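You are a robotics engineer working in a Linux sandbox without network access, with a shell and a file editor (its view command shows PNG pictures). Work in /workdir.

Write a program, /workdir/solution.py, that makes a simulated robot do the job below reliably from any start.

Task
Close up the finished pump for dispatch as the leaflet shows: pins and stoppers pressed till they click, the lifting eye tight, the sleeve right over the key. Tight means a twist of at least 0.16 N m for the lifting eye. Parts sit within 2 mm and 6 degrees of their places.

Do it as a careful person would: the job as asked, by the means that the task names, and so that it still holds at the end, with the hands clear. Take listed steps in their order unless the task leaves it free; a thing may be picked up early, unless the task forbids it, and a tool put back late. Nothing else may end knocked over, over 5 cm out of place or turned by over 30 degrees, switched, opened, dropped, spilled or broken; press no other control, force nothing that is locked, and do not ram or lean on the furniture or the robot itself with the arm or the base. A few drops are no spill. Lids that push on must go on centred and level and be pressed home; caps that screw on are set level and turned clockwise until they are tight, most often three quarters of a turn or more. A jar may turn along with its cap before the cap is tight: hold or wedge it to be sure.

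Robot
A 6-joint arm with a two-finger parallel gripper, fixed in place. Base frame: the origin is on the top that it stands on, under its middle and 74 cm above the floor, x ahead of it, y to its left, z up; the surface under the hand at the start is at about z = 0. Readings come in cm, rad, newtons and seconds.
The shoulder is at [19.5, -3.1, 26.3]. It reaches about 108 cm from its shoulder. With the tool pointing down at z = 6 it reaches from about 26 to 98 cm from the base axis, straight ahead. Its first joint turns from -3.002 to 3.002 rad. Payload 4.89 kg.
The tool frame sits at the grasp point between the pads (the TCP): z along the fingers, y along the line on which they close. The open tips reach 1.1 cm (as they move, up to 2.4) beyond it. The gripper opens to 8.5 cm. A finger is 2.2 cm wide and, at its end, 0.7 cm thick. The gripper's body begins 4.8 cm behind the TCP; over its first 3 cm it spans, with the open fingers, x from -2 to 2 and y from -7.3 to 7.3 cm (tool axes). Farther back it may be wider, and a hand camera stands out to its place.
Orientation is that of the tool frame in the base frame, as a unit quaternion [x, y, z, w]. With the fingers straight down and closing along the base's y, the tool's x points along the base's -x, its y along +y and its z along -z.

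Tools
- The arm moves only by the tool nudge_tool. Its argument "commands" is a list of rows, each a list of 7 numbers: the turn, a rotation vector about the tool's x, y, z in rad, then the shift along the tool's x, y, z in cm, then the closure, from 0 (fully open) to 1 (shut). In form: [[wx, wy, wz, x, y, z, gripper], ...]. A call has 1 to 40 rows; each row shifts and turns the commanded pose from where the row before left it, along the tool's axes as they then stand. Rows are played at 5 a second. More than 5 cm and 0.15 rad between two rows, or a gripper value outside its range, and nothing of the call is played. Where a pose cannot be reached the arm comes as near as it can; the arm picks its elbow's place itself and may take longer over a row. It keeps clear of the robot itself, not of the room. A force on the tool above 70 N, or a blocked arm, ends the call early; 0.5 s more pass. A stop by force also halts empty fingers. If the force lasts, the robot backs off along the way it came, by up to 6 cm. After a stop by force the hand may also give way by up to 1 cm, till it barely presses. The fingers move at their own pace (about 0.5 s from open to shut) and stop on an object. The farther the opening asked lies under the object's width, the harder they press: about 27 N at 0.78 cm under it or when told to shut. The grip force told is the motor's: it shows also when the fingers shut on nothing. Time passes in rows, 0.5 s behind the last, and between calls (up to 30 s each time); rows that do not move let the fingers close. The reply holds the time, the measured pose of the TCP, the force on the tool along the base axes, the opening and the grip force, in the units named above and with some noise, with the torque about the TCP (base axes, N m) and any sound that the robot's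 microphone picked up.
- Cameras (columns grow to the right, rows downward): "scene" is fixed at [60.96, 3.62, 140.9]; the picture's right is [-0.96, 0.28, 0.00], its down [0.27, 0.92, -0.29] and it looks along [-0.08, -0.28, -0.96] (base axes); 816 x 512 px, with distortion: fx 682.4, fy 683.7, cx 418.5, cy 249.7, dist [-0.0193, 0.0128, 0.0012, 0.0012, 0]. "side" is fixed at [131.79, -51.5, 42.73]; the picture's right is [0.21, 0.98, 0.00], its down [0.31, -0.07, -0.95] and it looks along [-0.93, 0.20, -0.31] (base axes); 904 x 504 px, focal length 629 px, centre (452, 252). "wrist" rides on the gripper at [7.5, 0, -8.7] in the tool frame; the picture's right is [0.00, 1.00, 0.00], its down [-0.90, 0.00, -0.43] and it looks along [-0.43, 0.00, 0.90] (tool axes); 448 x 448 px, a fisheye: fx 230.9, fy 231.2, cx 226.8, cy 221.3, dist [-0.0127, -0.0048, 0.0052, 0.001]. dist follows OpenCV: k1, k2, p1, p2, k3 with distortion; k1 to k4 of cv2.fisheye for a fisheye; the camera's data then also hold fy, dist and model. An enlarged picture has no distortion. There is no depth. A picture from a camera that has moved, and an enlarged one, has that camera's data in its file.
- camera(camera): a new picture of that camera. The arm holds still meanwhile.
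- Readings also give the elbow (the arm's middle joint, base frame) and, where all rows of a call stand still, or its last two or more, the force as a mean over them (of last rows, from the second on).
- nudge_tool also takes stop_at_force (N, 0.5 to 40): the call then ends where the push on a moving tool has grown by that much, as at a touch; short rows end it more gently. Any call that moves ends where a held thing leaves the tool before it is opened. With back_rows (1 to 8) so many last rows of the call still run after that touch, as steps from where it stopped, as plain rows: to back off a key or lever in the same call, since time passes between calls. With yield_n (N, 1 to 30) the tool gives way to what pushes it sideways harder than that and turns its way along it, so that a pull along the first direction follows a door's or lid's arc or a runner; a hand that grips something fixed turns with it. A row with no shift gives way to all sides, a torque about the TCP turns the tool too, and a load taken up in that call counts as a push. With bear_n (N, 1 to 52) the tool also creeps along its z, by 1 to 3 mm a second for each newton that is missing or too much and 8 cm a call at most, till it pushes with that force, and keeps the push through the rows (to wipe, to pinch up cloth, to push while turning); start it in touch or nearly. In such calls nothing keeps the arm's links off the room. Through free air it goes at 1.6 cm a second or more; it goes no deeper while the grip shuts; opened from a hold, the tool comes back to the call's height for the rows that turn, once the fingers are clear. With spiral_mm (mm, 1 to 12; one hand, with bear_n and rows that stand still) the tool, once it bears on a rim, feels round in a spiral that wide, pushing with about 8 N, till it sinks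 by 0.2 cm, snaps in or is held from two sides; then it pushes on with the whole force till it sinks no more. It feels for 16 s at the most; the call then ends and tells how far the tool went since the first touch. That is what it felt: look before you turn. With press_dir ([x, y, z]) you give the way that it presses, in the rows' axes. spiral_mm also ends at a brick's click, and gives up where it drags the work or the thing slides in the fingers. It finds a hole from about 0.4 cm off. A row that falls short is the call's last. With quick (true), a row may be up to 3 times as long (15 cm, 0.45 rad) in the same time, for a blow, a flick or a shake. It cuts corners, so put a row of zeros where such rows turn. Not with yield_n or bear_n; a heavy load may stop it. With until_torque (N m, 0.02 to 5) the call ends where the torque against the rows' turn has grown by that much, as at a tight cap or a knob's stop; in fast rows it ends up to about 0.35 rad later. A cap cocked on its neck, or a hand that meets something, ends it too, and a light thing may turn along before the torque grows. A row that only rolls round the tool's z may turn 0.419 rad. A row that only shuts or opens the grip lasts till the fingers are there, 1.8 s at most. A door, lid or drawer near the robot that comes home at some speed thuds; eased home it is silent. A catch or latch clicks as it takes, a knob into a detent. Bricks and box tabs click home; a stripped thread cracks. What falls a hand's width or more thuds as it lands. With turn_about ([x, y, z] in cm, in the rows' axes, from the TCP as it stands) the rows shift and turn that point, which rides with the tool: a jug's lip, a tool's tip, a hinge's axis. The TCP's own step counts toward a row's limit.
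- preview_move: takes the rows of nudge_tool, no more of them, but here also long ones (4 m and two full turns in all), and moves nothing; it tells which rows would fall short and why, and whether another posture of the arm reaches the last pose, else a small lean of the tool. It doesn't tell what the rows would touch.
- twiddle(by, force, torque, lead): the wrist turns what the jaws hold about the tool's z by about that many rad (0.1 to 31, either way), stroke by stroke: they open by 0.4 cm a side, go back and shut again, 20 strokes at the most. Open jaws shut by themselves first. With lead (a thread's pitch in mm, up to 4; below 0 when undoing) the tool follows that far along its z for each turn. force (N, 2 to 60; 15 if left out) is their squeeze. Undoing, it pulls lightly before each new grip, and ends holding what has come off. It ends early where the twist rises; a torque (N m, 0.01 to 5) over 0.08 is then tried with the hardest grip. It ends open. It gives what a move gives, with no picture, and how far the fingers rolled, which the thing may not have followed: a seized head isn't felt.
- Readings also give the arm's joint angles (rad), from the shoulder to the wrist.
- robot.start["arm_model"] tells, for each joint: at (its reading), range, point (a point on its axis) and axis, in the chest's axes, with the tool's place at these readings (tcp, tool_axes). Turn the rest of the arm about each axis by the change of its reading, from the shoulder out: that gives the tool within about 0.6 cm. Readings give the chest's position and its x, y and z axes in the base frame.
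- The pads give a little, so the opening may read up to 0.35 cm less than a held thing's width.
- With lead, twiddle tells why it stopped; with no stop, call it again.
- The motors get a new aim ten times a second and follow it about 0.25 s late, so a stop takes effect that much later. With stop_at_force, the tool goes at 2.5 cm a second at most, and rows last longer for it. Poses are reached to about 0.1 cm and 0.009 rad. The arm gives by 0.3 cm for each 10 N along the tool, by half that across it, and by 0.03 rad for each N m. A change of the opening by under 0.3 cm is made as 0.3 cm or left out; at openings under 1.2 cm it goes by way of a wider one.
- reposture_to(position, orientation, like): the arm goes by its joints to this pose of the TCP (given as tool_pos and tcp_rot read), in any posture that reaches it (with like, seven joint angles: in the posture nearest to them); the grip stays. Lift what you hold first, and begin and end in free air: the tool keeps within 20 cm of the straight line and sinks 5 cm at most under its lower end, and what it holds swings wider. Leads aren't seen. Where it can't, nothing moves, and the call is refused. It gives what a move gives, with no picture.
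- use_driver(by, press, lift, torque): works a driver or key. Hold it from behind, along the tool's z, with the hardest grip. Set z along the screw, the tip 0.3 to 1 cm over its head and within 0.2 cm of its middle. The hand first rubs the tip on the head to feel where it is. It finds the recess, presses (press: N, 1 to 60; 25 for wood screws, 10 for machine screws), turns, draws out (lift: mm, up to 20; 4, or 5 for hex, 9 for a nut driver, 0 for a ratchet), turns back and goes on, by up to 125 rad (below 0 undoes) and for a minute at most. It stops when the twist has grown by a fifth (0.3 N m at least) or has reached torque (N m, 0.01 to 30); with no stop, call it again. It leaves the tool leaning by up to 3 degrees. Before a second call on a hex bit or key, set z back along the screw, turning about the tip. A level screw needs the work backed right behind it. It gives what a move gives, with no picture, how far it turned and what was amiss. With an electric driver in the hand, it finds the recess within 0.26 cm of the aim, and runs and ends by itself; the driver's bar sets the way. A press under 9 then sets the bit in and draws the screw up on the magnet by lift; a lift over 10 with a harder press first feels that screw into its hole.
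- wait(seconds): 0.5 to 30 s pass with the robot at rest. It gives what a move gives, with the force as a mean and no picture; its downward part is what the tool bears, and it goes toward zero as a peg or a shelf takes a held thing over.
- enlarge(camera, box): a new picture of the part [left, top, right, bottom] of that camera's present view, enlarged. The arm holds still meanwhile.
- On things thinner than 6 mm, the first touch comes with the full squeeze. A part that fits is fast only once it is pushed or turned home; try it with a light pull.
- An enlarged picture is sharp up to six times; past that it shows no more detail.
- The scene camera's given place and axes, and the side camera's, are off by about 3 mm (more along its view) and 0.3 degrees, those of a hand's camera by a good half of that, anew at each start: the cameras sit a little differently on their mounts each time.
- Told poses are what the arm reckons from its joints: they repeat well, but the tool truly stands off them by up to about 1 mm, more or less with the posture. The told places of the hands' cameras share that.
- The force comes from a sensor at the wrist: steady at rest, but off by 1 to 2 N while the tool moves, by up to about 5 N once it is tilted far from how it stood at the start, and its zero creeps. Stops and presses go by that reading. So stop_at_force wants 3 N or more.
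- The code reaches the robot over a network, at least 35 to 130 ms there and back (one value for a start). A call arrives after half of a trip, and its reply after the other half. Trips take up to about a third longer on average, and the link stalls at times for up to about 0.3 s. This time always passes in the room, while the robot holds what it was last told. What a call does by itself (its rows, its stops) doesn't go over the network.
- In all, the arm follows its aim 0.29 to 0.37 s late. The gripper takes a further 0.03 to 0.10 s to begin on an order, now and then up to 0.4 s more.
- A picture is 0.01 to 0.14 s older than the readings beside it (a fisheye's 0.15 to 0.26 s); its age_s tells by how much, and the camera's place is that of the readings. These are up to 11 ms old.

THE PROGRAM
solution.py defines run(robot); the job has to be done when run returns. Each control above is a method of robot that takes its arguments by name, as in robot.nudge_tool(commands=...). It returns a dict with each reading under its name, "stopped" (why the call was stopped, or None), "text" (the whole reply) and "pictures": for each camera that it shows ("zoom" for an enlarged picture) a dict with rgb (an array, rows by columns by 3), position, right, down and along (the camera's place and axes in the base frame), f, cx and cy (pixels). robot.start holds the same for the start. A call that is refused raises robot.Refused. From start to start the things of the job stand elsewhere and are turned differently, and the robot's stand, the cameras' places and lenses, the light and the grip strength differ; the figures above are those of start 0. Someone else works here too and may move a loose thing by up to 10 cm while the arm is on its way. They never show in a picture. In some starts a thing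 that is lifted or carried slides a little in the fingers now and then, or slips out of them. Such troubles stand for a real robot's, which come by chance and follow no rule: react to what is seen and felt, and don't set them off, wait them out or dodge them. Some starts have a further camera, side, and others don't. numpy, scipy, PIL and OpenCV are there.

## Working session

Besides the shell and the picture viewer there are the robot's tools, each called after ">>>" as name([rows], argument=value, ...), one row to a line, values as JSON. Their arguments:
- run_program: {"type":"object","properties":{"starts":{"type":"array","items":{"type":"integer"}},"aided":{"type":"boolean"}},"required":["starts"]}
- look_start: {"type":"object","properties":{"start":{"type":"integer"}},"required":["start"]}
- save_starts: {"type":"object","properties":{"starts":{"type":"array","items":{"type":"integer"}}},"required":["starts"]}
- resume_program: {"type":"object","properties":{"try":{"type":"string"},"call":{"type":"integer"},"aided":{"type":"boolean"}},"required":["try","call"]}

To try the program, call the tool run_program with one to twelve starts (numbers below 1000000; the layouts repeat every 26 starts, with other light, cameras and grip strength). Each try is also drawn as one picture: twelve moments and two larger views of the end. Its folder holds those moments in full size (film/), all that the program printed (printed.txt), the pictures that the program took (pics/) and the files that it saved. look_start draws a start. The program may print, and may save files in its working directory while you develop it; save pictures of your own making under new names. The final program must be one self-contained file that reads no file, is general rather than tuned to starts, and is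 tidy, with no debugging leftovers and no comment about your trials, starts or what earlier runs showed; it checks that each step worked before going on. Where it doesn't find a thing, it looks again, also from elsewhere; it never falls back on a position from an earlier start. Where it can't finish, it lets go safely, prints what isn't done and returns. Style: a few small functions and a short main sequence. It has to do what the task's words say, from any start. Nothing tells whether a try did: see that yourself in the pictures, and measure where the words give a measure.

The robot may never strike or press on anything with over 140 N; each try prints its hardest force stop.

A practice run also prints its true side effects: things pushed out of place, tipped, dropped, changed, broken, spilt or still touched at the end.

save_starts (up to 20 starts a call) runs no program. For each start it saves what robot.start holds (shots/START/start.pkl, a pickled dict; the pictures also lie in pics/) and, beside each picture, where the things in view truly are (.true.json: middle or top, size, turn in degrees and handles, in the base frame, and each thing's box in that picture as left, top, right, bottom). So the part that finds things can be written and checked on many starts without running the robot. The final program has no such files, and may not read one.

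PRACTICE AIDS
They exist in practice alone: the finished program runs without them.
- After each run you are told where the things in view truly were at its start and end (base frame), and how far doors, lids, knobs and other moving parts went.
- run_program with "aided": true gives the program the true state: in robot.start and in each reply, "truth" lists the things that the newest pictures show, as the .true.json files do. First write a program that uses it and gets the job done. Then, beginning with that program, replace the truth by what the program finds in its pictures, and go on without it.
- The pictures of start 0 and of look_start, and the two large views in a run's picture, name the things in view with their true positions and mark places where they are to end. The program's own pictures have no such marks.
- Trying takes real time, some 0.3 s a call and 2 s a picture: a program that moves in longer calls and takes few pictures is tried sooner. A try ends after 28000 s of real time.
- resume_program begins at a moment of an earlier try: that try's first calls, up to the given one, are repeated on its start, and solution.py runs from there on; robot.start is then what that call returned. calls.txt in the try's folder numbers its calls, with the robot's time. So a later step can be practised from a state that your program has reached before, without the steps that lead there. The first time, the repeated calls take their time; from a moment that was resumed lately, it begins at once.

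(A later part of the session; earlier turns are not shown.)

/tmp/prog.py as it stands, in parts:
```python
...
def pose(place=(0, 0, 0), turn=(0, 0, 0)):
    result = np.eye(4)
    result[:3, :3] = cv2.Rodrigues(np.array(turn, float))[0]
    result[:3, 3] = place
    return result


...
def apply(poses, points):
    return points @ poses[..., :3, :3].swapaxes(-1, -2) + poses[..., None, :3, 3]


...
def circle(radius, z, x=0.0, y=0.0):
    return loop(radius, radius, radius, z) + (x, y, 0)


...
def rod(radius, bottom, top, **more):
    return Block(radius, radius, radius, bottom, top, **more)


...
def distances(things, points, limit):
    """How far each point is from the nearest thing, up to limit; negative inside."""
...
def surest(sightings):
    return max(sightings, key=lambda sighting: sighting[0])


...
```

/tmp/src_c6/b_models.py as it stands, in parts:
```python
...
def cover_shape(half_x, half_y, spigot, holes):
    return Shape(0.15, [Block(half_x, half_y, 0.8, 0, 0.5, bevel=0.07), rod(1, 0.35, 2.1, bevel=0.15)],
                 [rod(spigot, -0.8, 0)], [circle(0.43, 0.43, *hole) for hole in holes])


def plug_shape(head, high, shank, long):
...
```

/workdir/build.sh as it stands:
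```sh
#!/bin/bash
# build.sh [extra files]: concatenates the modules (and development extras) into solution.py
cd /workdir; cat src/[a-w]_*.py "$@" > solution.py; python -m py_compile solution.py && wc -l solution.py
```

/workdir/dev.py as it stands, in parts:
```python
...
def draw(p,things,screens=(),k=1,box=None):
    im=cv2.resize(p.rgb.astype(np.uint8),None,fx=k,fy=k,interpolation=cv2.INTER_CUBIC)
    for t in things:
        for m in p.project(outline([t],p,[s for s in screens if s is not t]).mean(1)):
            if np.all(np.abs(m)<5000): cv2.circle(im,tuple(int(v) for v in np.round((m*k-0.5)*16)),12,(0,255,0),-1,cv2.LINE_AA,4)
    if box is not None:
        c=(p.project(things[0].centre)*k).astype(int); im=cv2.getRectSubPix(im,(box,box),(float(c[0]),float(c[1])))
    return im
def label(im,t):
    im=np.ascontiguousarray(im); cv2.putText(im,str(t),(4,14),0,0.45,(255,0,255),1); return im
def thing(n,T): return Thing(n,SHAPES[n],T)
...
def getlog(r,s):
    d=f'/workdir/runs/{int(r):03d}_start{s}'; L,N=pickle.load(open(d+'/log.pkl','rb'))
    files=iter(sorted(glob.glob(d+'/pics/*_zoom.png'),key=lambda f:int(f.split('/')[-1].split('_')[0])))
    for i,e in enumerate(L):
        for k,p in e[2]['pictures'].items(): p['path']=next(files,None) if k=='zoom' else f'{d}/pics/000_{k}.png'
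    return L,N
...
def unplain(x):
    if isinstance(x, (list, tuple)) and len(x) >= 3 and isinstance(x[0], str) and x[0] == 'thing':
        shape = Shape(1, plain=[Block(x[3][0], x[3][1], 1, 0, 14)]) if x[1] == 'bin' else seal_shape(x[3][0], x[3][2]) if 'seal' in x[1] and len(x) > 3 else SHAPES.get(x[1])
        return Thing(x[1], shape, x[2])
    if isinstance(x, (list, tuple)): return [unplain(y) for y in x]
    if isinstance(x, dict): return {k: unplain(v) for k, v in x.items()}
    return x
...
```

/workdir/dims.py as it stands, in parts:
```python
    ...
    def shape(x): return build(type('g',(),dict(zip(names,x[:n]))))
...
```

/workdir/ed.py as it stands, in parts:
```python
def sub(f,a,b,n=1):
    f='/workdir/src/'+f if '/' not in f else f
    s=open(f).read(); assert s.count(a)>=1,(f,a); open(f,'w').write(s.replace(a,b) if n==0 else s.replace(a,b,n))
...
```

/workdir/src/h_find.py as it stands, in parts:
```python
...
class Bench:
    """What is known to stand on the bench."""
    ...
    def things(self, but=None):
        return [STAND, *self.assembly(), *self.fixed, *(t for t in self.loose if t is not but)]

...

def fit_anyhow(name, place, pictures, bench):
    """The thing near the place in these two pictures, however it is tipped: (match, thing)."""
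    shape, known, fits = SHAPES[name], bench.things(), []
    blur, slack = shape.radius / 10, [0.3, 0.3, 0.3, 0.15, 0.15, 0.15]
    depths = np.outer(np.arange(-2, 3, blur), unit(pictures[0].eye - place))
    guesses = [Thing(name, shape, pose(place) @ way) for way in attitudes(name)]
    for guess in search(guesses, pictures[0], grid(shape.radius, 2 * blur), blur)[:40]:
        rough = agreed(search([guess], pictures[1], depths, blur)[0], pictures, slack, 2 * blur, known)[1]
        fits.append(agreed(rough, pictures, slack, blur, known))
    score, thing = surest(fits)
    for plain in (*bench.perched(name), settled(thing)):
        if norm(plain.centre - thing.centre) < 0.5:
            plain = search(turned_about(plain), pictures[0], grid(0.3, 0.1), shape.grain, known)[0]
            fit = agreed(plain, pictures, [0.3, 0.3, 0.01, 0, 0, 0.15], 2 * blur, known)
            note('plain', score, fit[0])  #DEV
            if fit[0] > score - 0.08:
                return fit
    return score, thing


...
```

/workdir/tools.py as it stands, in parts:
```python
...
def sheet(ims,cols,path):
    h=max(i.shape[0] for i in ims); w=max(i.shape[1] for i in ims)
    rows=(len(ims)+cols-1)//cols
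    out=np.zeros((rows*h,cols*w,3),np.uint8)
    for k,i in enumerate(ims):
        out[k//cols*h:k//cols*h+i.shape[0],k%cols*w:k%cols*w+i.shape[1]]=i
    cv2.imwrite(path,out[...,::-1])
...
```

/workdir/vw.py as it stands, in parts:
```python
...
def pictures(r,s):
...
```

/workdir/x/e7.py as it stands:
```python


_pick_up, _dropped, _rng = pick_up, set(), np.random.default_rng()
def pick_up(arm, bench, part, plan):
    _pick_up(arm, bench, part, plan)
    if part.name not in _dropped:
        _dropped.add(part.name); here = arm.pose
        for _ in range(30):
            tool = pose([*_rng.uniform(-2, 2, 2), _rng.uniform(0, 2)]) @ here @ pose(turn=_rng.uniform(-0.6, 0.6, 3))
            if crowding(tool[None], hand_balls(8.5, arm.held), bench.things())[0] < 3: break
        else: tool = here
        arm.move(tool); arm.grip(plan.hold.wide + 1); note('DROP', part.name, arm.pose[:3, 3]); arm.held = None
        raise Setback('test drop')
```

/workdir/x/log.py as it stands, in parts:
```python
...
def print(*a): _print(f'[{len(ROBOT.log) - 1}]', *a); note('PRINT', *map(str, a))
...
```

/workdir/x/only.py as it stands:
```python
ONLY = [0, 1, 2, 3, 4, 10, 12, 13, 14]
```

View /workdir/v/a.png

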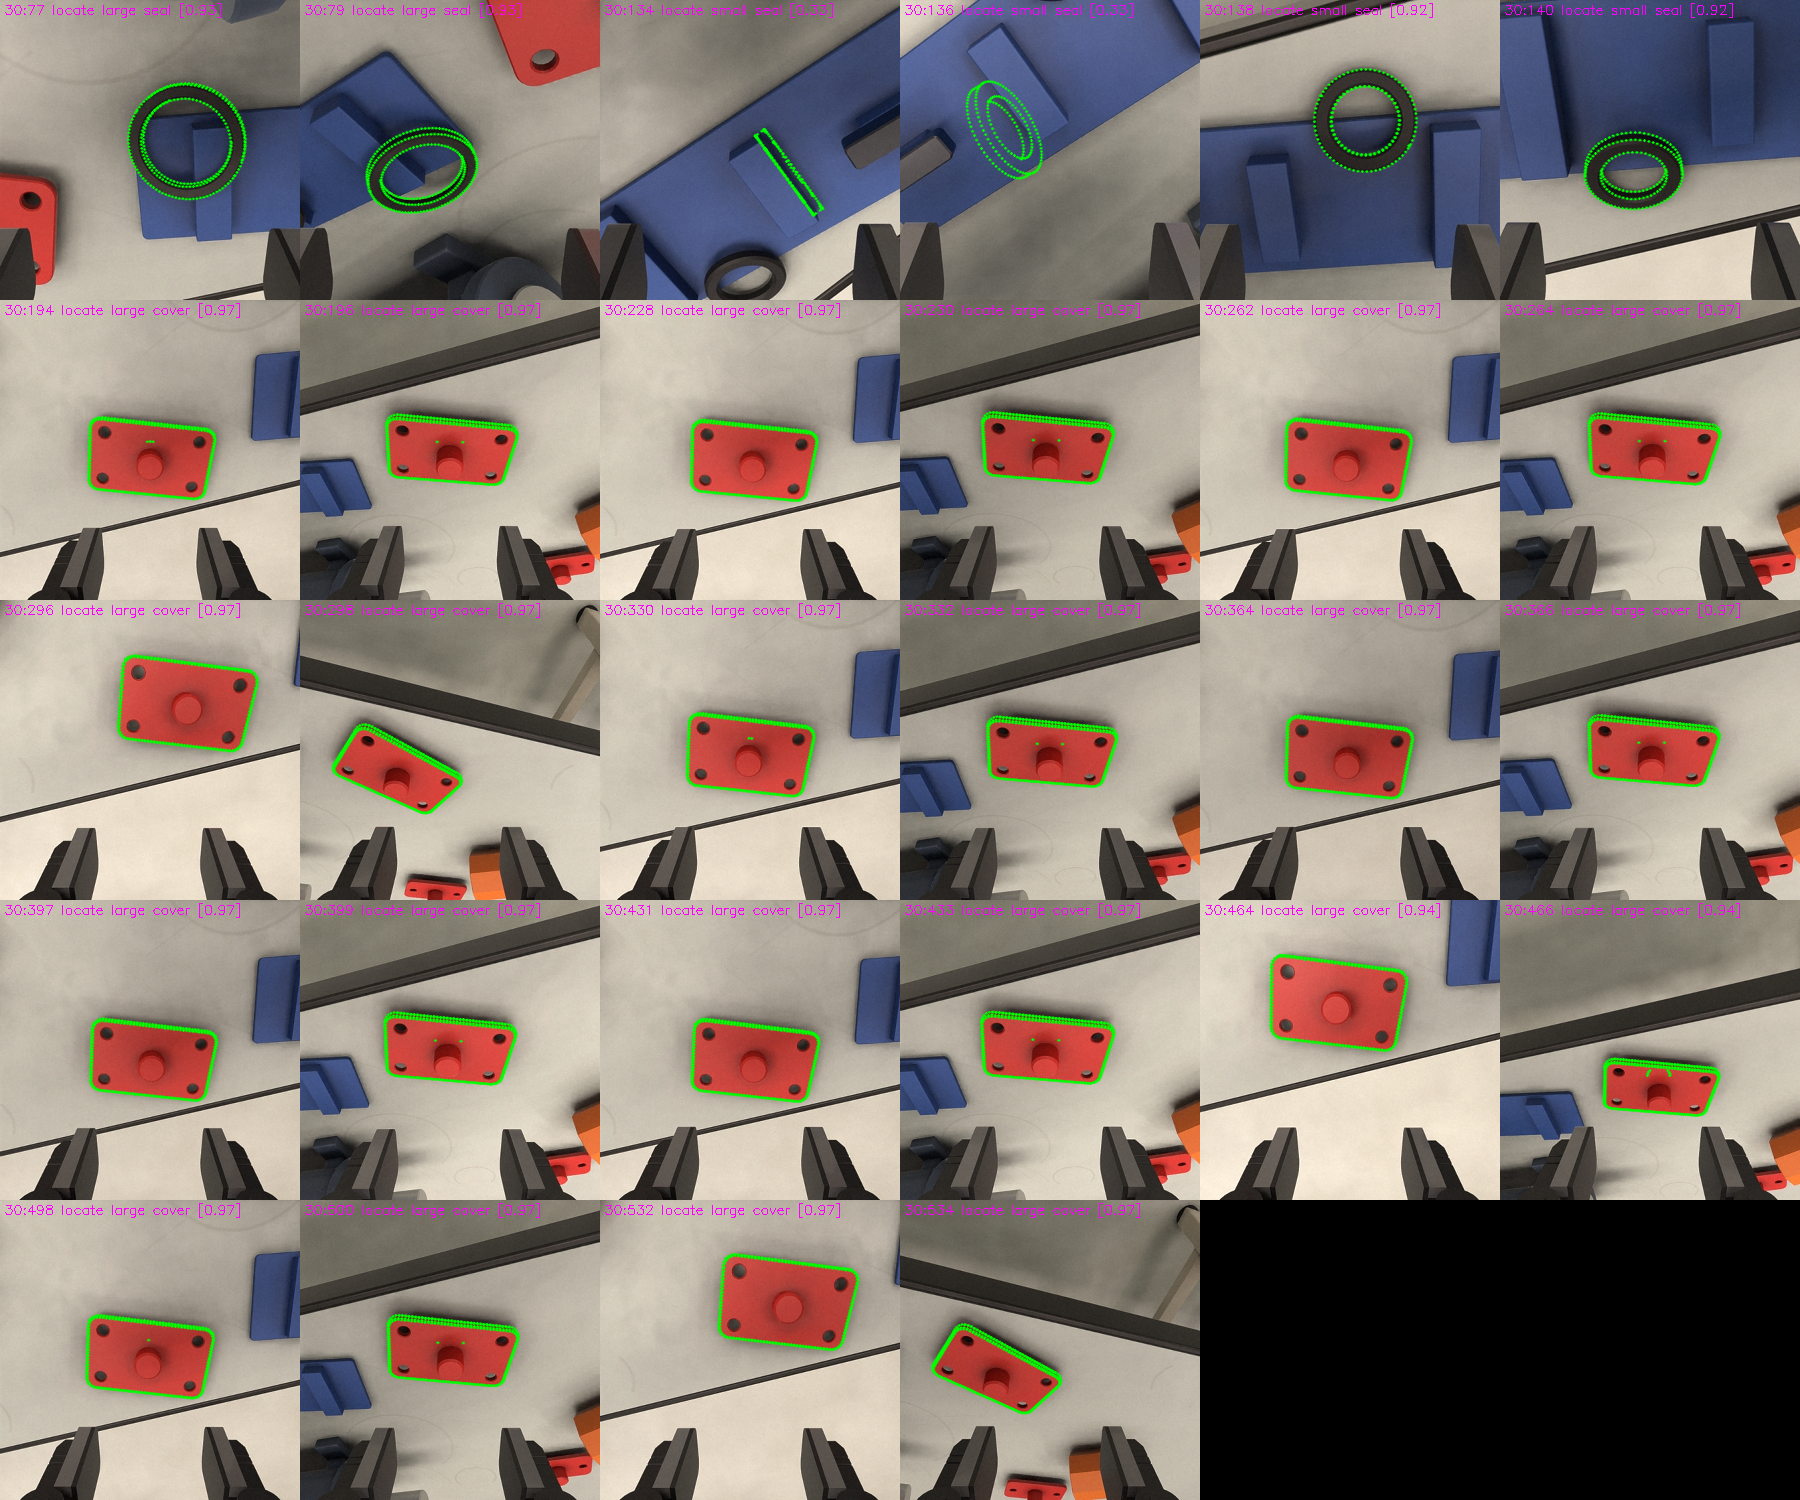

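```bash
cd /workdir && export OPENBLAS_NUM_THREADS=1 && python - <<'E'
from ed import *
sub('b_models.py','''                 [rod(spigot, -0.8, 0)], [circle(0.43, 0.43, *hole) for hole in holes])''',
'''                 [rod(spigot, -0.8, 0)],
                 [circle(spigot - 0.1, -0.8), *(circle(0.43, z, *hole) for hole in holes for z in (0, 0.43))],
                 [(np.outer([-0.7, 0], Z), spigot)])''')
sub('h_find.py','''    score, thing = surest(fits)
''','''    score, thing = surest((score - unsupported(thing, known), thing) for score, thing in fits)
''')
sub('h_find.py','''def fit_anyhow(''','''def unsupported(thing, others):
    """By how much the thing would be sunk in the bench, or float over all that could bear it."""
    points = apply(thing.pose, thing.shape.corners)
    lowest = points[:, 2].min()
    return max(0, -lowest - 0.2, min(lowest, distances(others, points, 2).min()) - 0.3)


def fit_anyhow(''')
E
cat > t14.py <<'E'
"""t14.py RUN START [calls]: refits the logged locate pictures -> v/a.png"""
from vw import *
r,s=sys.argv[1:3]; want=sys.argv[3].split(',') if len(sys.argv)>3 else None
L,N=getlog(r,s); ims=[]; pair=[]
NAMES={'large seal':'large port seal','small seal':'small port seal','large cover':'large port cover','small cover':'small port cover','key':'shaft key','sleeve':'shaft sleeve','pin':'push pin','stopper':'dust stopper','eye':'lifting eye'}
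benches=[(i,Bench(**unplain(k['bench']))) for i,a,k in N if 'wide' in k]
for i,a,k,p in pictures(r,s):
    if a[0]!='locate': continue
    pair.append(p)
    if len(pair)<2: continue
    P,pair=pair,[]
    if want and str(i) not in want: continue
    b=[b for j,b in benches if j<i][-1]; t0=time.time()
    sc,t=fit_anyhow(a[1],k['lead'],P,b)
    T=[x for x in L[i][2].get('truth',[]) if x['name']==NAMES[a[1]]]; T=min(T,key=lambda x:norm(x['centre']-t.centre)) if T else None
    print(i,a[1],round(sc,2),t.centre,'tilt',round(math.degrees(math.acos(np.clip(t.pose[2,2],-1,1)))),'| truth',T and (T['centre'],T['tilt']),round(time.time()-t0),'s')
    for q in P: kk=300/min(q.size); im=draw(q,[t],b.things(),k=kk); ims.append(label(im[:300,:300],f'{i} {a[1]} {sc:.2f}'))
sheet(ims,6,'v/a.png')
E
python t14.py 26 30 79,136,140,196,298,466
```

```text
79 large seal 0.93 [ 57.616 -43.043   1.289] tilt 15 | truth ([57.7, -43.1, 1.3], 15) 4 s
136 small seal 0.33 [ 53.874 -35.232   2.079] tilt 78 | truth ([59.6, -36.8, 0.8], 161) 3 s
140 small seal 0.92 [ 59.51  -36.772   0.721] tilt 19 | truth ([59.6, -36.8, 0.8], 161) 3 s
196 large cover 0.93 [ 68.049 -48.102   1.452] tilt 0 | truth ([68.1, -48.1, 1.5], 0) 9 s
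298 large cover 0.94 [ 68.098 -48.091   1.451] tilt 0 | truth ([68.1, -48.1, 1.5], 0) 9 s
466 large cover 0.92 [ 68.071 -48.075   1.452] tilt 0 | truth ([68.1, -48.1, 1.5], 0) 10 s
```

```bash
cd /workdir && echo "ONLY = [2, 3, 4, 10, 12, 13, 14]" > x/only.py; sed -i 's/_rng.uniform(0, 2)\]/_rng.uniform(1, 4)]/; s/uniform(-0.6, 0.6, 3)/uniform(-0.9, 0.9, 3)/' x/e7.py; ./build.sh x/e7.py x/only.py x/log.py
```

```text
1854 solution.py
```

>>> run_program(starts=[27,31], aided=true)

```text
start 27: the program ran to its end; ended at 1913 s after 847 calls; force stops 0; side effects: none; picture: runs/027_start27/film.png
truly, at the start (base frame, cm): large port seal middle [54.6, -9.0, 1.7], turned -1.0 degrees; large port cover middle [26.0, -1.3, 1.5], turned -57.0 degrees; small port seal middle [61.0, -9.1, 1.7], turned -1.0 degrees; small port cover middle [44.3, -8.6, 1.5], turned -110.0 degrees; shaft key middle [66.0, -9.2, 1.9], turned -1.0 degrees; shaft sleeve middle [24.3, 16.3, 2.5], turned 79.0 degrees; push pin middle [72.7, -7.7, 0.7], turned 28.0 degrees; push pin middle [76.1, -10.3, 0.7], turned 172.0 degrees; push pin middle [85.3, -9.4, 0.7], turned 105.0 degrees; push pin middle [75.1, 3.3, 0.7], turned -36.0 degrees; push pin middle [72.3, -3.0, 0.7], turned 122.0 degrees; push pin middle [85.4, -2.5, 1.9], turned 0.0 degrees; dust stopper middle [78.9, 8.0, 1.1], turned -51.0 degrees; dust stopper middle [79.2, 14.7, 1.1], turned -8.0 degrees; lifting eye middle [91.0, 4.3, 0.9], turned -157.0 degrees; leaflet middle [52.6, 34.3, 13.3], turned 19.0 degrees
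truly, at the end (base frame, cm): large port seal middle [54.6, -9.0, 1.7], turned -1.0 degrees; large port cover middle [62.2, 5.5, 13.9], turned 0.0 degrees; small port seal middle [61.0, -9.1, 1.7], turned -1.0 degrees; small port cover middle [50.2, 5.5, 13.9], turned 0.0 degrees; shaft key middle [66.0, -9.2, 1.9], turned -1.0 degrees; shaft sleeve middle [24.3, 16.3, 2.5], turned 79.0 degrees; push pin middle [72.7, -7.7, 0.7], turned 28.0 degrees; push pin middle [75.6, -10.3, 0.7], turned 160.0 degrees; push pin middle [85.3, -9.4, 0.7], turned 105.0 degrees; push pin middle [75.1, 3.3, 0.7], turned -36.0 degrees; push pin middle [72.3, -3.0, 0.7], turned 122.0 degrees; push pin middle [60.4, 2.0, 13.5], turned 115.0 degrees; dust stopper middle [68.6, 3.4, 13.4], turned -6.0 degrees; dust stopper middle [82.4, 15.8, 1.1], turned -48.0 degrees; lifting eye middle [43.6, -8.3, 0.9], turned 40.0 degrees; low stacking crate middle [6.0, 46.0, 5.5], turned 1.0 degrees
[51] large cover: test drop
[110] small cover: test drop
[167] pin: test drop
[269] stopper: test drop
[332] eye: test drop
[363] eye: the fingers missed the eye
[422] eye: the eye is not where it was
[466] eye: the fingers missed the eye
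[508] eye: the eye is not where it was
[556] eye: the fingers missed the eye
[587] eye: the fingers missed the eye
[635] eye: the fingers missed the eye
[667] eye: the fingers missed the eye
[714] eye: the arm was stopped: stopped in row 2: the held thing left the tool; the commanded pose is now the measured one
[779] eye: the eye does not go in
[846] eye: the fingers missed the eye
[847] Not fitted: eye, key, sleeve
calls 848 cpu 590

start 31: the program ran to its end; ended at 935 s after 977 calls; force stops 0; side effects: dp outlet cover on the floor; picture: runs/027_start31/film.png
truly, at the start (base frame, cm): large port seal middle [55.0, -18.8, 1.7], turned 0.0 degrees; large port cover middle [22.7, -5.7, 1.5], turned 142.0 degrees; small port seal middle [61.4, -18.8, 1.7], turned 0.0 degrees; small port cover middle [35.4, -19.9, 1.5], turned 77.0 degrees; shaft key middle [66.4, -18.8, 1.9], turned 0.0 degrees; shaft sleeve middle [34.7, -2.8, 2.5], turned 97.0 degrees; push pin middle [75.4, -19.9, 0.7], turned 20.0 degrees; push pin middle [84.6, -17.7, 1.9], turned 3.0 degrees; push pin middle [88.4, -17.5, 1.9], turned 3.0 degrees; push pin middle [80.6, -13.9, 1.9], turned 3.0 degrees; push pin middle [84.9, -4.0, 0.7], turned -168.0 degrees; push pin middle [88.2, -13.5, 1.9], turned 3.0 degrees; dust stopper middle [75.9, 4.3, 1.1], turned 61.0 degrees; dust stopper middle [81.6, 12.5, 1.1], turned 120.0 degrees; lifting eye middle [98.2, -10.9, 0.9], turned 107.0 degrees
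truly, at the end (base frame, cm): large port seal middle [55.0, -18.8, 1.7], turned 0.0 degrees; large port cover middle [62.2, -4.5, 13.9], turned -180.0 degrees; small port seal middle [61.4, -18.8, 1.7], turned 0.0 degrees; small port cover middle [-4.8, -22.8, -72.5], turned -146.0 degrees; shaft key middle [66.4, -18.8, 1.9], turned 0.0 degrees; shaft sleeve middle [34.7, -2.8, 2.5], turned 97.0 degrees; push pin middle [75.4, -19.9, 0.7], turned 20.0 degrees; push pin middle [84.6, -17.7, 1.9], turned 3.0 degrees; push pin middle [88.4, -17.5, 1.9], turned 3.0 degrees; push pin middle [80.6, -13.9, 1.9], turned 3.0 degrees; push pin middle [84.9, -4.0, 0.7], turned -168.0 degrees; push pin middle [88.2, -13.5, 1.9], turned 3.0 degrees; dust stopper middle [75.9, 4.3, 1.1], turned 61.0 degrees; dust stopper middle [81.6, 12.5, 1.1], turned 120.0 degrees; lifting eye middle [98.2, -10.9, 0.9], turned 107.0 degrees
[50] large cover: test drop
[109] small cover: test drop
[226] small cover: the arm was stopped: out of reach
[301] small cover: the arm was stopped: out of reach
[376] small cover: the arm was stopped: out of reach
[451] small cover: the arm was stopped: out of reach
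[526] small cover: the arm was stopped: out of reach
[601] small cover: the arm was stopped: out of reach
[676] small cover: the arm was stopped: out of reach
[751] small cover: the arm was stopped: out of reach
[826] small cover: the arm was stopped: out of reach
[901] small cover: the arm was stopped: out of reach
[976] small cover: the arm was stopped: out of reach
[977] Not fitted: small cover, pin, stopper, eye, key, sleeve
calls 978 cpu 214
```

```bash
cd /workdir && export OPENBLAS_NUM_THREADS=1 && grep -v confirm runs/027_start27/notes.txt | grep -v examine | uniq | cut -c1-200 | sed -n 4,175p
```

```text
[40] STATE 2 large cover 47
[40] PLAN large cover 1.12 True [26.01 -1.49  1.45] width 2 tilts [30. 30.]
[43] hover large cover 0.95 [0.06 0.13 0.  ]
[47] gripped 1.93 29.5 2 [-0.03  0.1  -0.05] True
[48] ref large cover
[51] DROP large cover [26.44 -2.17  9.54]
[51] PRINT large cover: test drop
[74] leads large cover [26.44 -2.17  0.  ] 6
[78] plain 0.93 0.92
[78] locate large cover 0.92 [23.18 -3.7   1.45] [0. 0. 1.]
[78] SURVEY 0 lacks [] 65
[78] PLAN large cover 1.32 True [23.18 -3.7   1.45] width 2 tilts [38. 38.]
[81] hover large cover 0.95 [-0.01  0.01  0.  ]
[85] gripped 1.99 29.4 2 [-0.09 -0.04  0.05] True
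[86] ref large cover
[89] hand large cover 0.85 [-0.01 -0.07 -0.  ] [ 0. -0.  0.] slid 0.87 [ 0.01 -0.07 -0.03] [ 0. -0.  0.] 30.3
[89] pump [ 0.11  0.02 -0.01]
[92] in [0.06 0.01 0.12] 0 [1.5 0.2 0.8] True 0 29.7
[93] in [0.05 0.01 0.11] 0 [0.28 0.41 7.31] False 0 29.6
[99] STATE 3 small cover 67
[99] PLAN small cover 0.42 True [44.42 -8.71  1.45] width 2 tilts [15. 15.]
[102] hover small cover 0.95 [-0.01  0.01  0.  ]
[106] gripped 1.93 29.7 2 [-0.02 -0.03 -0.02] True
[107] ref small cover
[110] DROP small cover [45.32 -8.86  9.98]
[110] PRINT small cover: test drop
[132] leads small cover [45.32 -8.86  0.  ] 7
[136] plain 0.93 0.92
[136] locate small cover 0.92 [ 43.07 -12.76   1.45] [0. 0. 1.]
[136] SURVEY 0 lacks [] 84
[136] PLAN small cover 0.42 True [ 43.07 -12.76   1.45] width 2 tilts [15. 15.]
[139] hover small cover 0.93 [-0.03 -0.    0.  ]
[142] gripped 1.99 29.6 2 [-0.02 -0.03  0.07] True
[143] ref small cover
[146] hand small cover 0.84 [ 0.06 -0.08 -0.01] [ 0. -0. -0.] slid 0.83 [ 0.1  -0.08 -0.08] [ 0.   -0.01 -0.  ] 29.6
[146] pump [0.02 0.01 0.  ]
[149] in [0.01 0.04 0.07] 0 [1.2 0.2 0.9] True 0 29.7
[150] in [0.02 0.05 0.07] 0 [-1.34 -0.01  7.12] False 0 30.2
[156] STATE 4 pin 86
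[156] PLAN pin 0.26 True [85.42 -2.38  1.9 ] width 1.4 tilts [0. 0.]
[159] hover pin 0.94 [ 0.06 -0.14  0.  ]
[163] gripped 1.37 21.8 1.4 [-0.08  0.    0.03] True
[164] ref pin
[167] DROP pin [84.34 -2.76  9.86]
[167] PRINT pin: test drop
[188] leads pin [84.34 -2.76  2.08] 28
[192] plain 0.5 0.44
[192] locate pin 0.44 [85.4  -9.45  0.7 ] [0.96 0.28 0.  ]
[196] locate pin 0.19 [90.59  1.72  1.74] [ 0.62  0.12 -0.78]
[200] locate pin 0.19 [90.86 -1.27  1.79] [-0.23 -0.35  0.91]
[204] locate pin 0.14 [92.1   1.93  1.72] [0.44 0.84 0.32]
[231] SURVEY 27 lacks [] 130
[231] PLAN pin 2.26 True [ 81.01 -14.34   0.7 ] width 1.4 tilts [60. 30.]
[235] hover pin 0.74 [-0.02 -0.19  0.  ]
[239] gripped 1.4 21.9 1.4 [ 0.01 -0.01  0.06] True
[240] ref pin
[243] hand pin 0.64 [ 0.24 -0.02  0.01] [-0.   -0.    0.01] slid 0.64 [-0.3  -0.02  0.72] [0.   0.34 0.  ] 23.0
[243] pump [-0.    0.01  0.01]
[246] in [0.02 0.   0.74] 0.77 [0.  3.5 3.5] False 0 21.8
[253] press 0.1 [ 0.9 -0.3  1.8] True 1 0.0
[258] STATE 10 stopper 132
[258] PLAN stopper 0.26 True [79.15 14.75  1.1 ] width 1.96 tilts [0. 0.]
[261] hover stopper 0.9 [ 0.19 -0.02  0.  ]
[265] gripped 1.99 30.0 1.96 [ 0.04 -0.02  0.05] True
[266] ref stopper
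[269] DROP stopper [80.76 16.21  8.67]
[269] PRINT stopper: test drop
[289] leads stopper [80.76 16.21  0.  ] 12
[293] plain 0.87 0.74
[293] locate stopper 0.87 [82.55 15.79  1.27] [-0.03 -0.01  1.  ]
[293] SURVEY 0 lacks [] 140
[293] PLAN stopper 0.26 True [78.91  8.08  1.1 ] width 1.96 tilts [0. 0.]
[296] hover stopper 0.9 [ 0.13 -0.18  0.  ]
[300] gripped 1.99 29.6 1.96 [ 0.02  0.07 -0.09] True
[301] ref stopper
[304] hand stopper 0.7 [-0.  -0.1  0. ] [ 0. -0.  0.] slid 0.69 [-0.07 -0.1   0.1 ] [-0.   -0.04  0.  ] 29.8
[304] pump [ 0.03 -0.03  0.01]
[307] in [-0.01 -0.09  0.66] 0 [ 1.2 -1.1 -0.9] True 1 29.7
[308] SPIRAL  [0.0, 0.0, 1.0]]
stopped in row 3: it sank and bears again, or is held from two sides; the commanded pose is now the measured one
[308] in [ 0.06 -0.12  0.11] 0 [ 1.57 -2.01  6.89] True 1 30.4
[309] in [ 0.05 -0.12  0.1 ] 0 [-0.15 -0.22  9.26] False 1 29.4
[316] press 0.12 [ 0.1 -0.5  1.2] True 2 0.0
[321] STATE 12 eye 141
[321] PLAN eye 2.79 True [91.    4.33  0.96] width 3.8 tilts [30. 72.]
[324] hover eye 0.8 [ 0.15 -0.24 -0.  ]
[328] gripped 3.81 29.4 3.8 [ 0.06 -0.   -0.05] True
[329] ref eye
[332] DROP eye [89.75  6.54  9.15]
[332] PRINT eye: test drop
[351] leads eye [89.75  6.54  0.  ] 1
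[355] plain 0.35 0.5
[355] locate eye 0.5 [81.07 12.73  0.96] [ 0.68 -0.7  -0.21]
[355] SURVEY 0 lacks [] 154
[355] PLAN eye 3.75 True [81.07 12.73  0.96] width 3.8 tilts [15. 87.]
[358] hover eye 0.75 [0.02 0.18 0.  ]
[361] gripped 4.68 0.1 3.8 [-0.04 -0.02 -1.26] False
[363] PRINT eye: the fingers missed the eye
[382] leads eye [83.03 11.13  0.  ] 3
[386] plain 0.33 0.29
[386] locate eye 0.29 [80.96 12.3   0.96] [ 0.97 -0.15 -0.21]
[390] locate eye 0.25 [82.57 16.54  2.44] [ 0.12 -0.05 -0.99]
[394] locate eye 0.14 [72.73  3.48  4.47] [-0.39  0.21  0.9 ]
[400] SURVEY 6 lacks [] 194
[400] PLAN eye 5.76 False [80.91 12.9   0.96] width 5.3 tilts [0. 0.]
[403] hover eye 0.62 [ 0.18 -0.14  0.  ]
[406] gripped 5.21 28.8 5.3 [ 0.01 -0.01  0.02] True
[407] ref eye
[415] leads eye [43.21 -8.66  0.96] 5
[419] plain 0.4 0.43
[419] locate eye 0.43 [44.67 -8.99  0.96] [-0.95 -0.22 -0.21]
[419] PLAN eye 4.24 True [44.67 -8.99  0.96] width 3.8 tilts [15. 87.]
[422] hover eye 0.27 [ 0.07 -0.16  0.  ]
[422] PRINT eye: the eye is not where it was
[441] leads eye [42.4  -9.49  0.  ] 3
[445] locate eye 0.3 [43.92 -9.35  2.22] [ 0.2   0.44 -0.88]
[449] locate eye 0.32 [ 53.41 -10.59   2.96] [ 0.95 -0.22 -0.21]
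[453] locate eye 0.04 [ 53.55 -12.58   2.01] [ 0.89 -0.01  0.46]
[457] SURVEY 4 lacks [] 244
[457] PLAN eye 2.58 True [44.39 -8.47  0.96] width 3.8 tilts [53. 49.]
[460] hover eye 0.55 [-0.25  0.21 -0.  ]
[464] gripped 4.28 29.4 3.8 [-0.03 -0.06 -0.05] True
[466] PRINT eye: the fingers missed the eye
[485] leads eye [ 42.97 -13.18   0.  ] 4
[489] locate eye 0.35 [44.24 -9.08  2.3 ] [ 0.28  0.42 -0.86]
[493] locate eye 0.35 [ 53.03 -10.94   2.97] [ 0.97 -0.06 -0.22]
[497] locate eye -0.5 [ 57.29 -11.87   1.86] [-0.23  0.17 -0.96]
[501] locate eye 0.3 [ 59.84 -11.05   2.65] [ 0.94 -0.21  0.26]
[505] SURVEY 4 lacks [] 290
[505] PLAN eye 4.82 True [44.97 -8.35  0.96] width 3.8 tilts [30. 72.]
[508] hover eye 0.31 [-0.07  0.26  0.  ]
[508] PRINT eye: the eye is not where it was
[527] leads eye [ 44.1  -11.45   0.  ] 5
[531] locate eye 0.28 [44.59 -9.26  2.48] [ 0.43  0.33 -0.84]
[535] locate eye 0.31 [ 53.4  -10.84   3.02] [ 0.96 -0.02 -0.26]
[539] locate eye -0.22 [ 56.4  -14.45   3.16] [-0.3  -0.34  0.89]
[543] locate eye 0.39 [60.77 -9.64  2.57] [-0.39 -0.24 -0.89]
[547] SURVEY 4 lacks [] 337
[547] PLAN eye 6.3 False [44.82 -8.33  0.96] width 5.3 tilts [15. 15.]
[550] hover eye 0.51 [-0.11  0.19  0.  ]
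[554] gripped 4.48 0.1 5.3 [0.01 0.   0.11] True
[556] PRINT eye: the fingers missed the eye
[575] leads eye [46.02 -8.54  0.  ] 9
[579] plain 0.39 0.47
[579] locate eye 0.47 [45.2  -8.74  0.96] [-0.98  0.06 -0.21]
[579] SURVEY 0 lacks [] 355
[579] PLAN eye 7.33 False [45.2  -8.74  0.96] width 5.3 tilts [15. 15.]
[582] hover eye 0.54 [-0.07 -0.1  -0.  ]
[585] gripped 6.27 0.1 5.3 [ 0.11  0.02 -0.85] False
[587] PRINT eye: the fingers missed the eye
[606] leads eye [45.74 -7.37  0.  ] 9
[610] locate eye 0.1 [44.2  -9.08  2.92] [ 0.21  0.53 -0.82]
[614] locate eye 0.33 [ 53.23 -10.97   3.03] [ 0.98 -0.06 -0.2 ]
[618] locate eye 0.2 [ 52.91 -12.15   1.8 ] [ 0.99 -0.02 -0.16]
[622] locate eye 0.36 [55.58 -9.92  2.27] [-0.33  0.69  0.65]
[626] SURVEY 4 lacks [] 403
[626] PLAN eye 7.46 True [45.2  -8.36  0.96] width 3.8 tilts [60. 42.]
[629] hover eye 0.46 [-0.37  0.08 -0.  ]
[633] gripped 2.97 0.2 3.8 [-0.04  0.   -0.06] True
[635] PRINT eye: the fingers missed the eye
[654] leads eye [ 41.94 -12.92   0.  ] 4
[658] locate eye 0.43 [46.44 -7.15  2.24] [ 0.42  0.32 -0.85]
[658] SURVEY 0 lacks [] 418
[658] PLAN eye 14.1 False [46.44 -7.15  2.24] width 3.8 tilts [ 0. 47.]
[661] hover eye 0.68 [-0.35  0.16  0.  ]
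[665] gripped 3.16 4.5 3.8 [-0.05 -0.01 -0.14] True
[667] PRINT eye: the fingers missed the eye
[686] leads eye [46.44 -6.7   0.  ] 9
[690] plain 0.43 0.39
[690] locate eye 0.39 [46.17 -6.59  0.96] [ 0.38 -0.9  -0.21]
[694] locate eye 0.28 [ 52.89 -10.95   2.97] [ 0.98 -0.05 -0.17]
[698] locate eye 0.2 [ 52.65 -12.19   1.85] [ 0.99  0.   -0.16]
```

```bash
cd /workdir && export OPENBLAS_NUM_THREADS=1 && grep -v confirm runs/027_start31/notes.txt | grep -v examine | uniq | cut -c1-200 | sed -n 18,50p;  python vw.py 27 27 'locate eye,hover eye,ref eye' 9 200
```

```text
[85] ref large cover
[88] hand large cover 0.91 [0.05 0.03 0.  ] [ 0.   -0.   -0.01] slid 0.89 [-0.12  0.04  0.27] [-0.    0.03 -0.01] 33.8
[88] pump [ 0.01  0.01 -0.02]
[91] in [ 0.01 -0.05  0.11] 0 [ 1.4 -3.1  4.5] True 0 33.4
[92] in [ 0.01 -0.04  0.11] 0 [ 0.84 -2.88  7.48] False 0 33.9
[98] STATE 3 small cover 61
[98] PLAN small cover 0.45 True [ 35.51 -19.89   1.45] width 2 tilts [15. 15.]
[101] hover small cover 0.93 [-0.08 -0.09 -0.  ]
[105] gripped 2.01 34.0 2 [-0.01  0.01  0.01] True
[106] ref small cover
[109] HEARD heard: thud
[109] DROP small cover [ 35.11 -21.82   9.74]
[109] PRINT small cover: test drop
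[110] HEARD heard: thud
[131] leads small cover [ 35.11 -21.82   0.  ] 0
[183] leads small cover [ 38.17 -21.54  -0.02] 0
[185] leads small cover [ 21.17 -21.58  -0.02] 0
[187] leads small cover [ 38.21 -38.54  -0.01] 0
[189] leads small cover [38.13 -4.54 -0.02] 0
[191] leads small cover [ 55.17 -21.5   -0.01] 0
[193] leads small cover [ 21.21 -38.58  -0.02] 0
[195] leads small cover [21.13 -4.58 -0.02] 0
[197] leads small cover [ 55.21 -38.5   -0.01] 0
[199] leads small cover [55.13 -4.5  -0.01] 11
[203] locate small cover 0.39 [60.82 -5.26 12.35] [-0.65 -0.39 -0.65]
[207] locate small cover 0.34 [61.52 -5.38 12.19] [0.02 0.46 0.89]
[211] locate small cover 0.37 [62.02 -5.67 15.52] [ 0.22 -0.93 -0.3 ]
[215] locate small cover 0.46 [61.43 -3.7  12.58] [-0.22  0.23 -0.95]
[217] leads small cover [  4.17 -21.62  -0.03] 0
[219] leads small cover [ 38.25 -55.54  -0.01] 0
[221] leads small cover [38.08 12.46 -0.02] 1
[225] locate small cover 0.42 [43.05 27.34  3.34] [ 0.16  0.66 -0.74]
[226] PRINT small cover: the arm was stopped: out of reach
```

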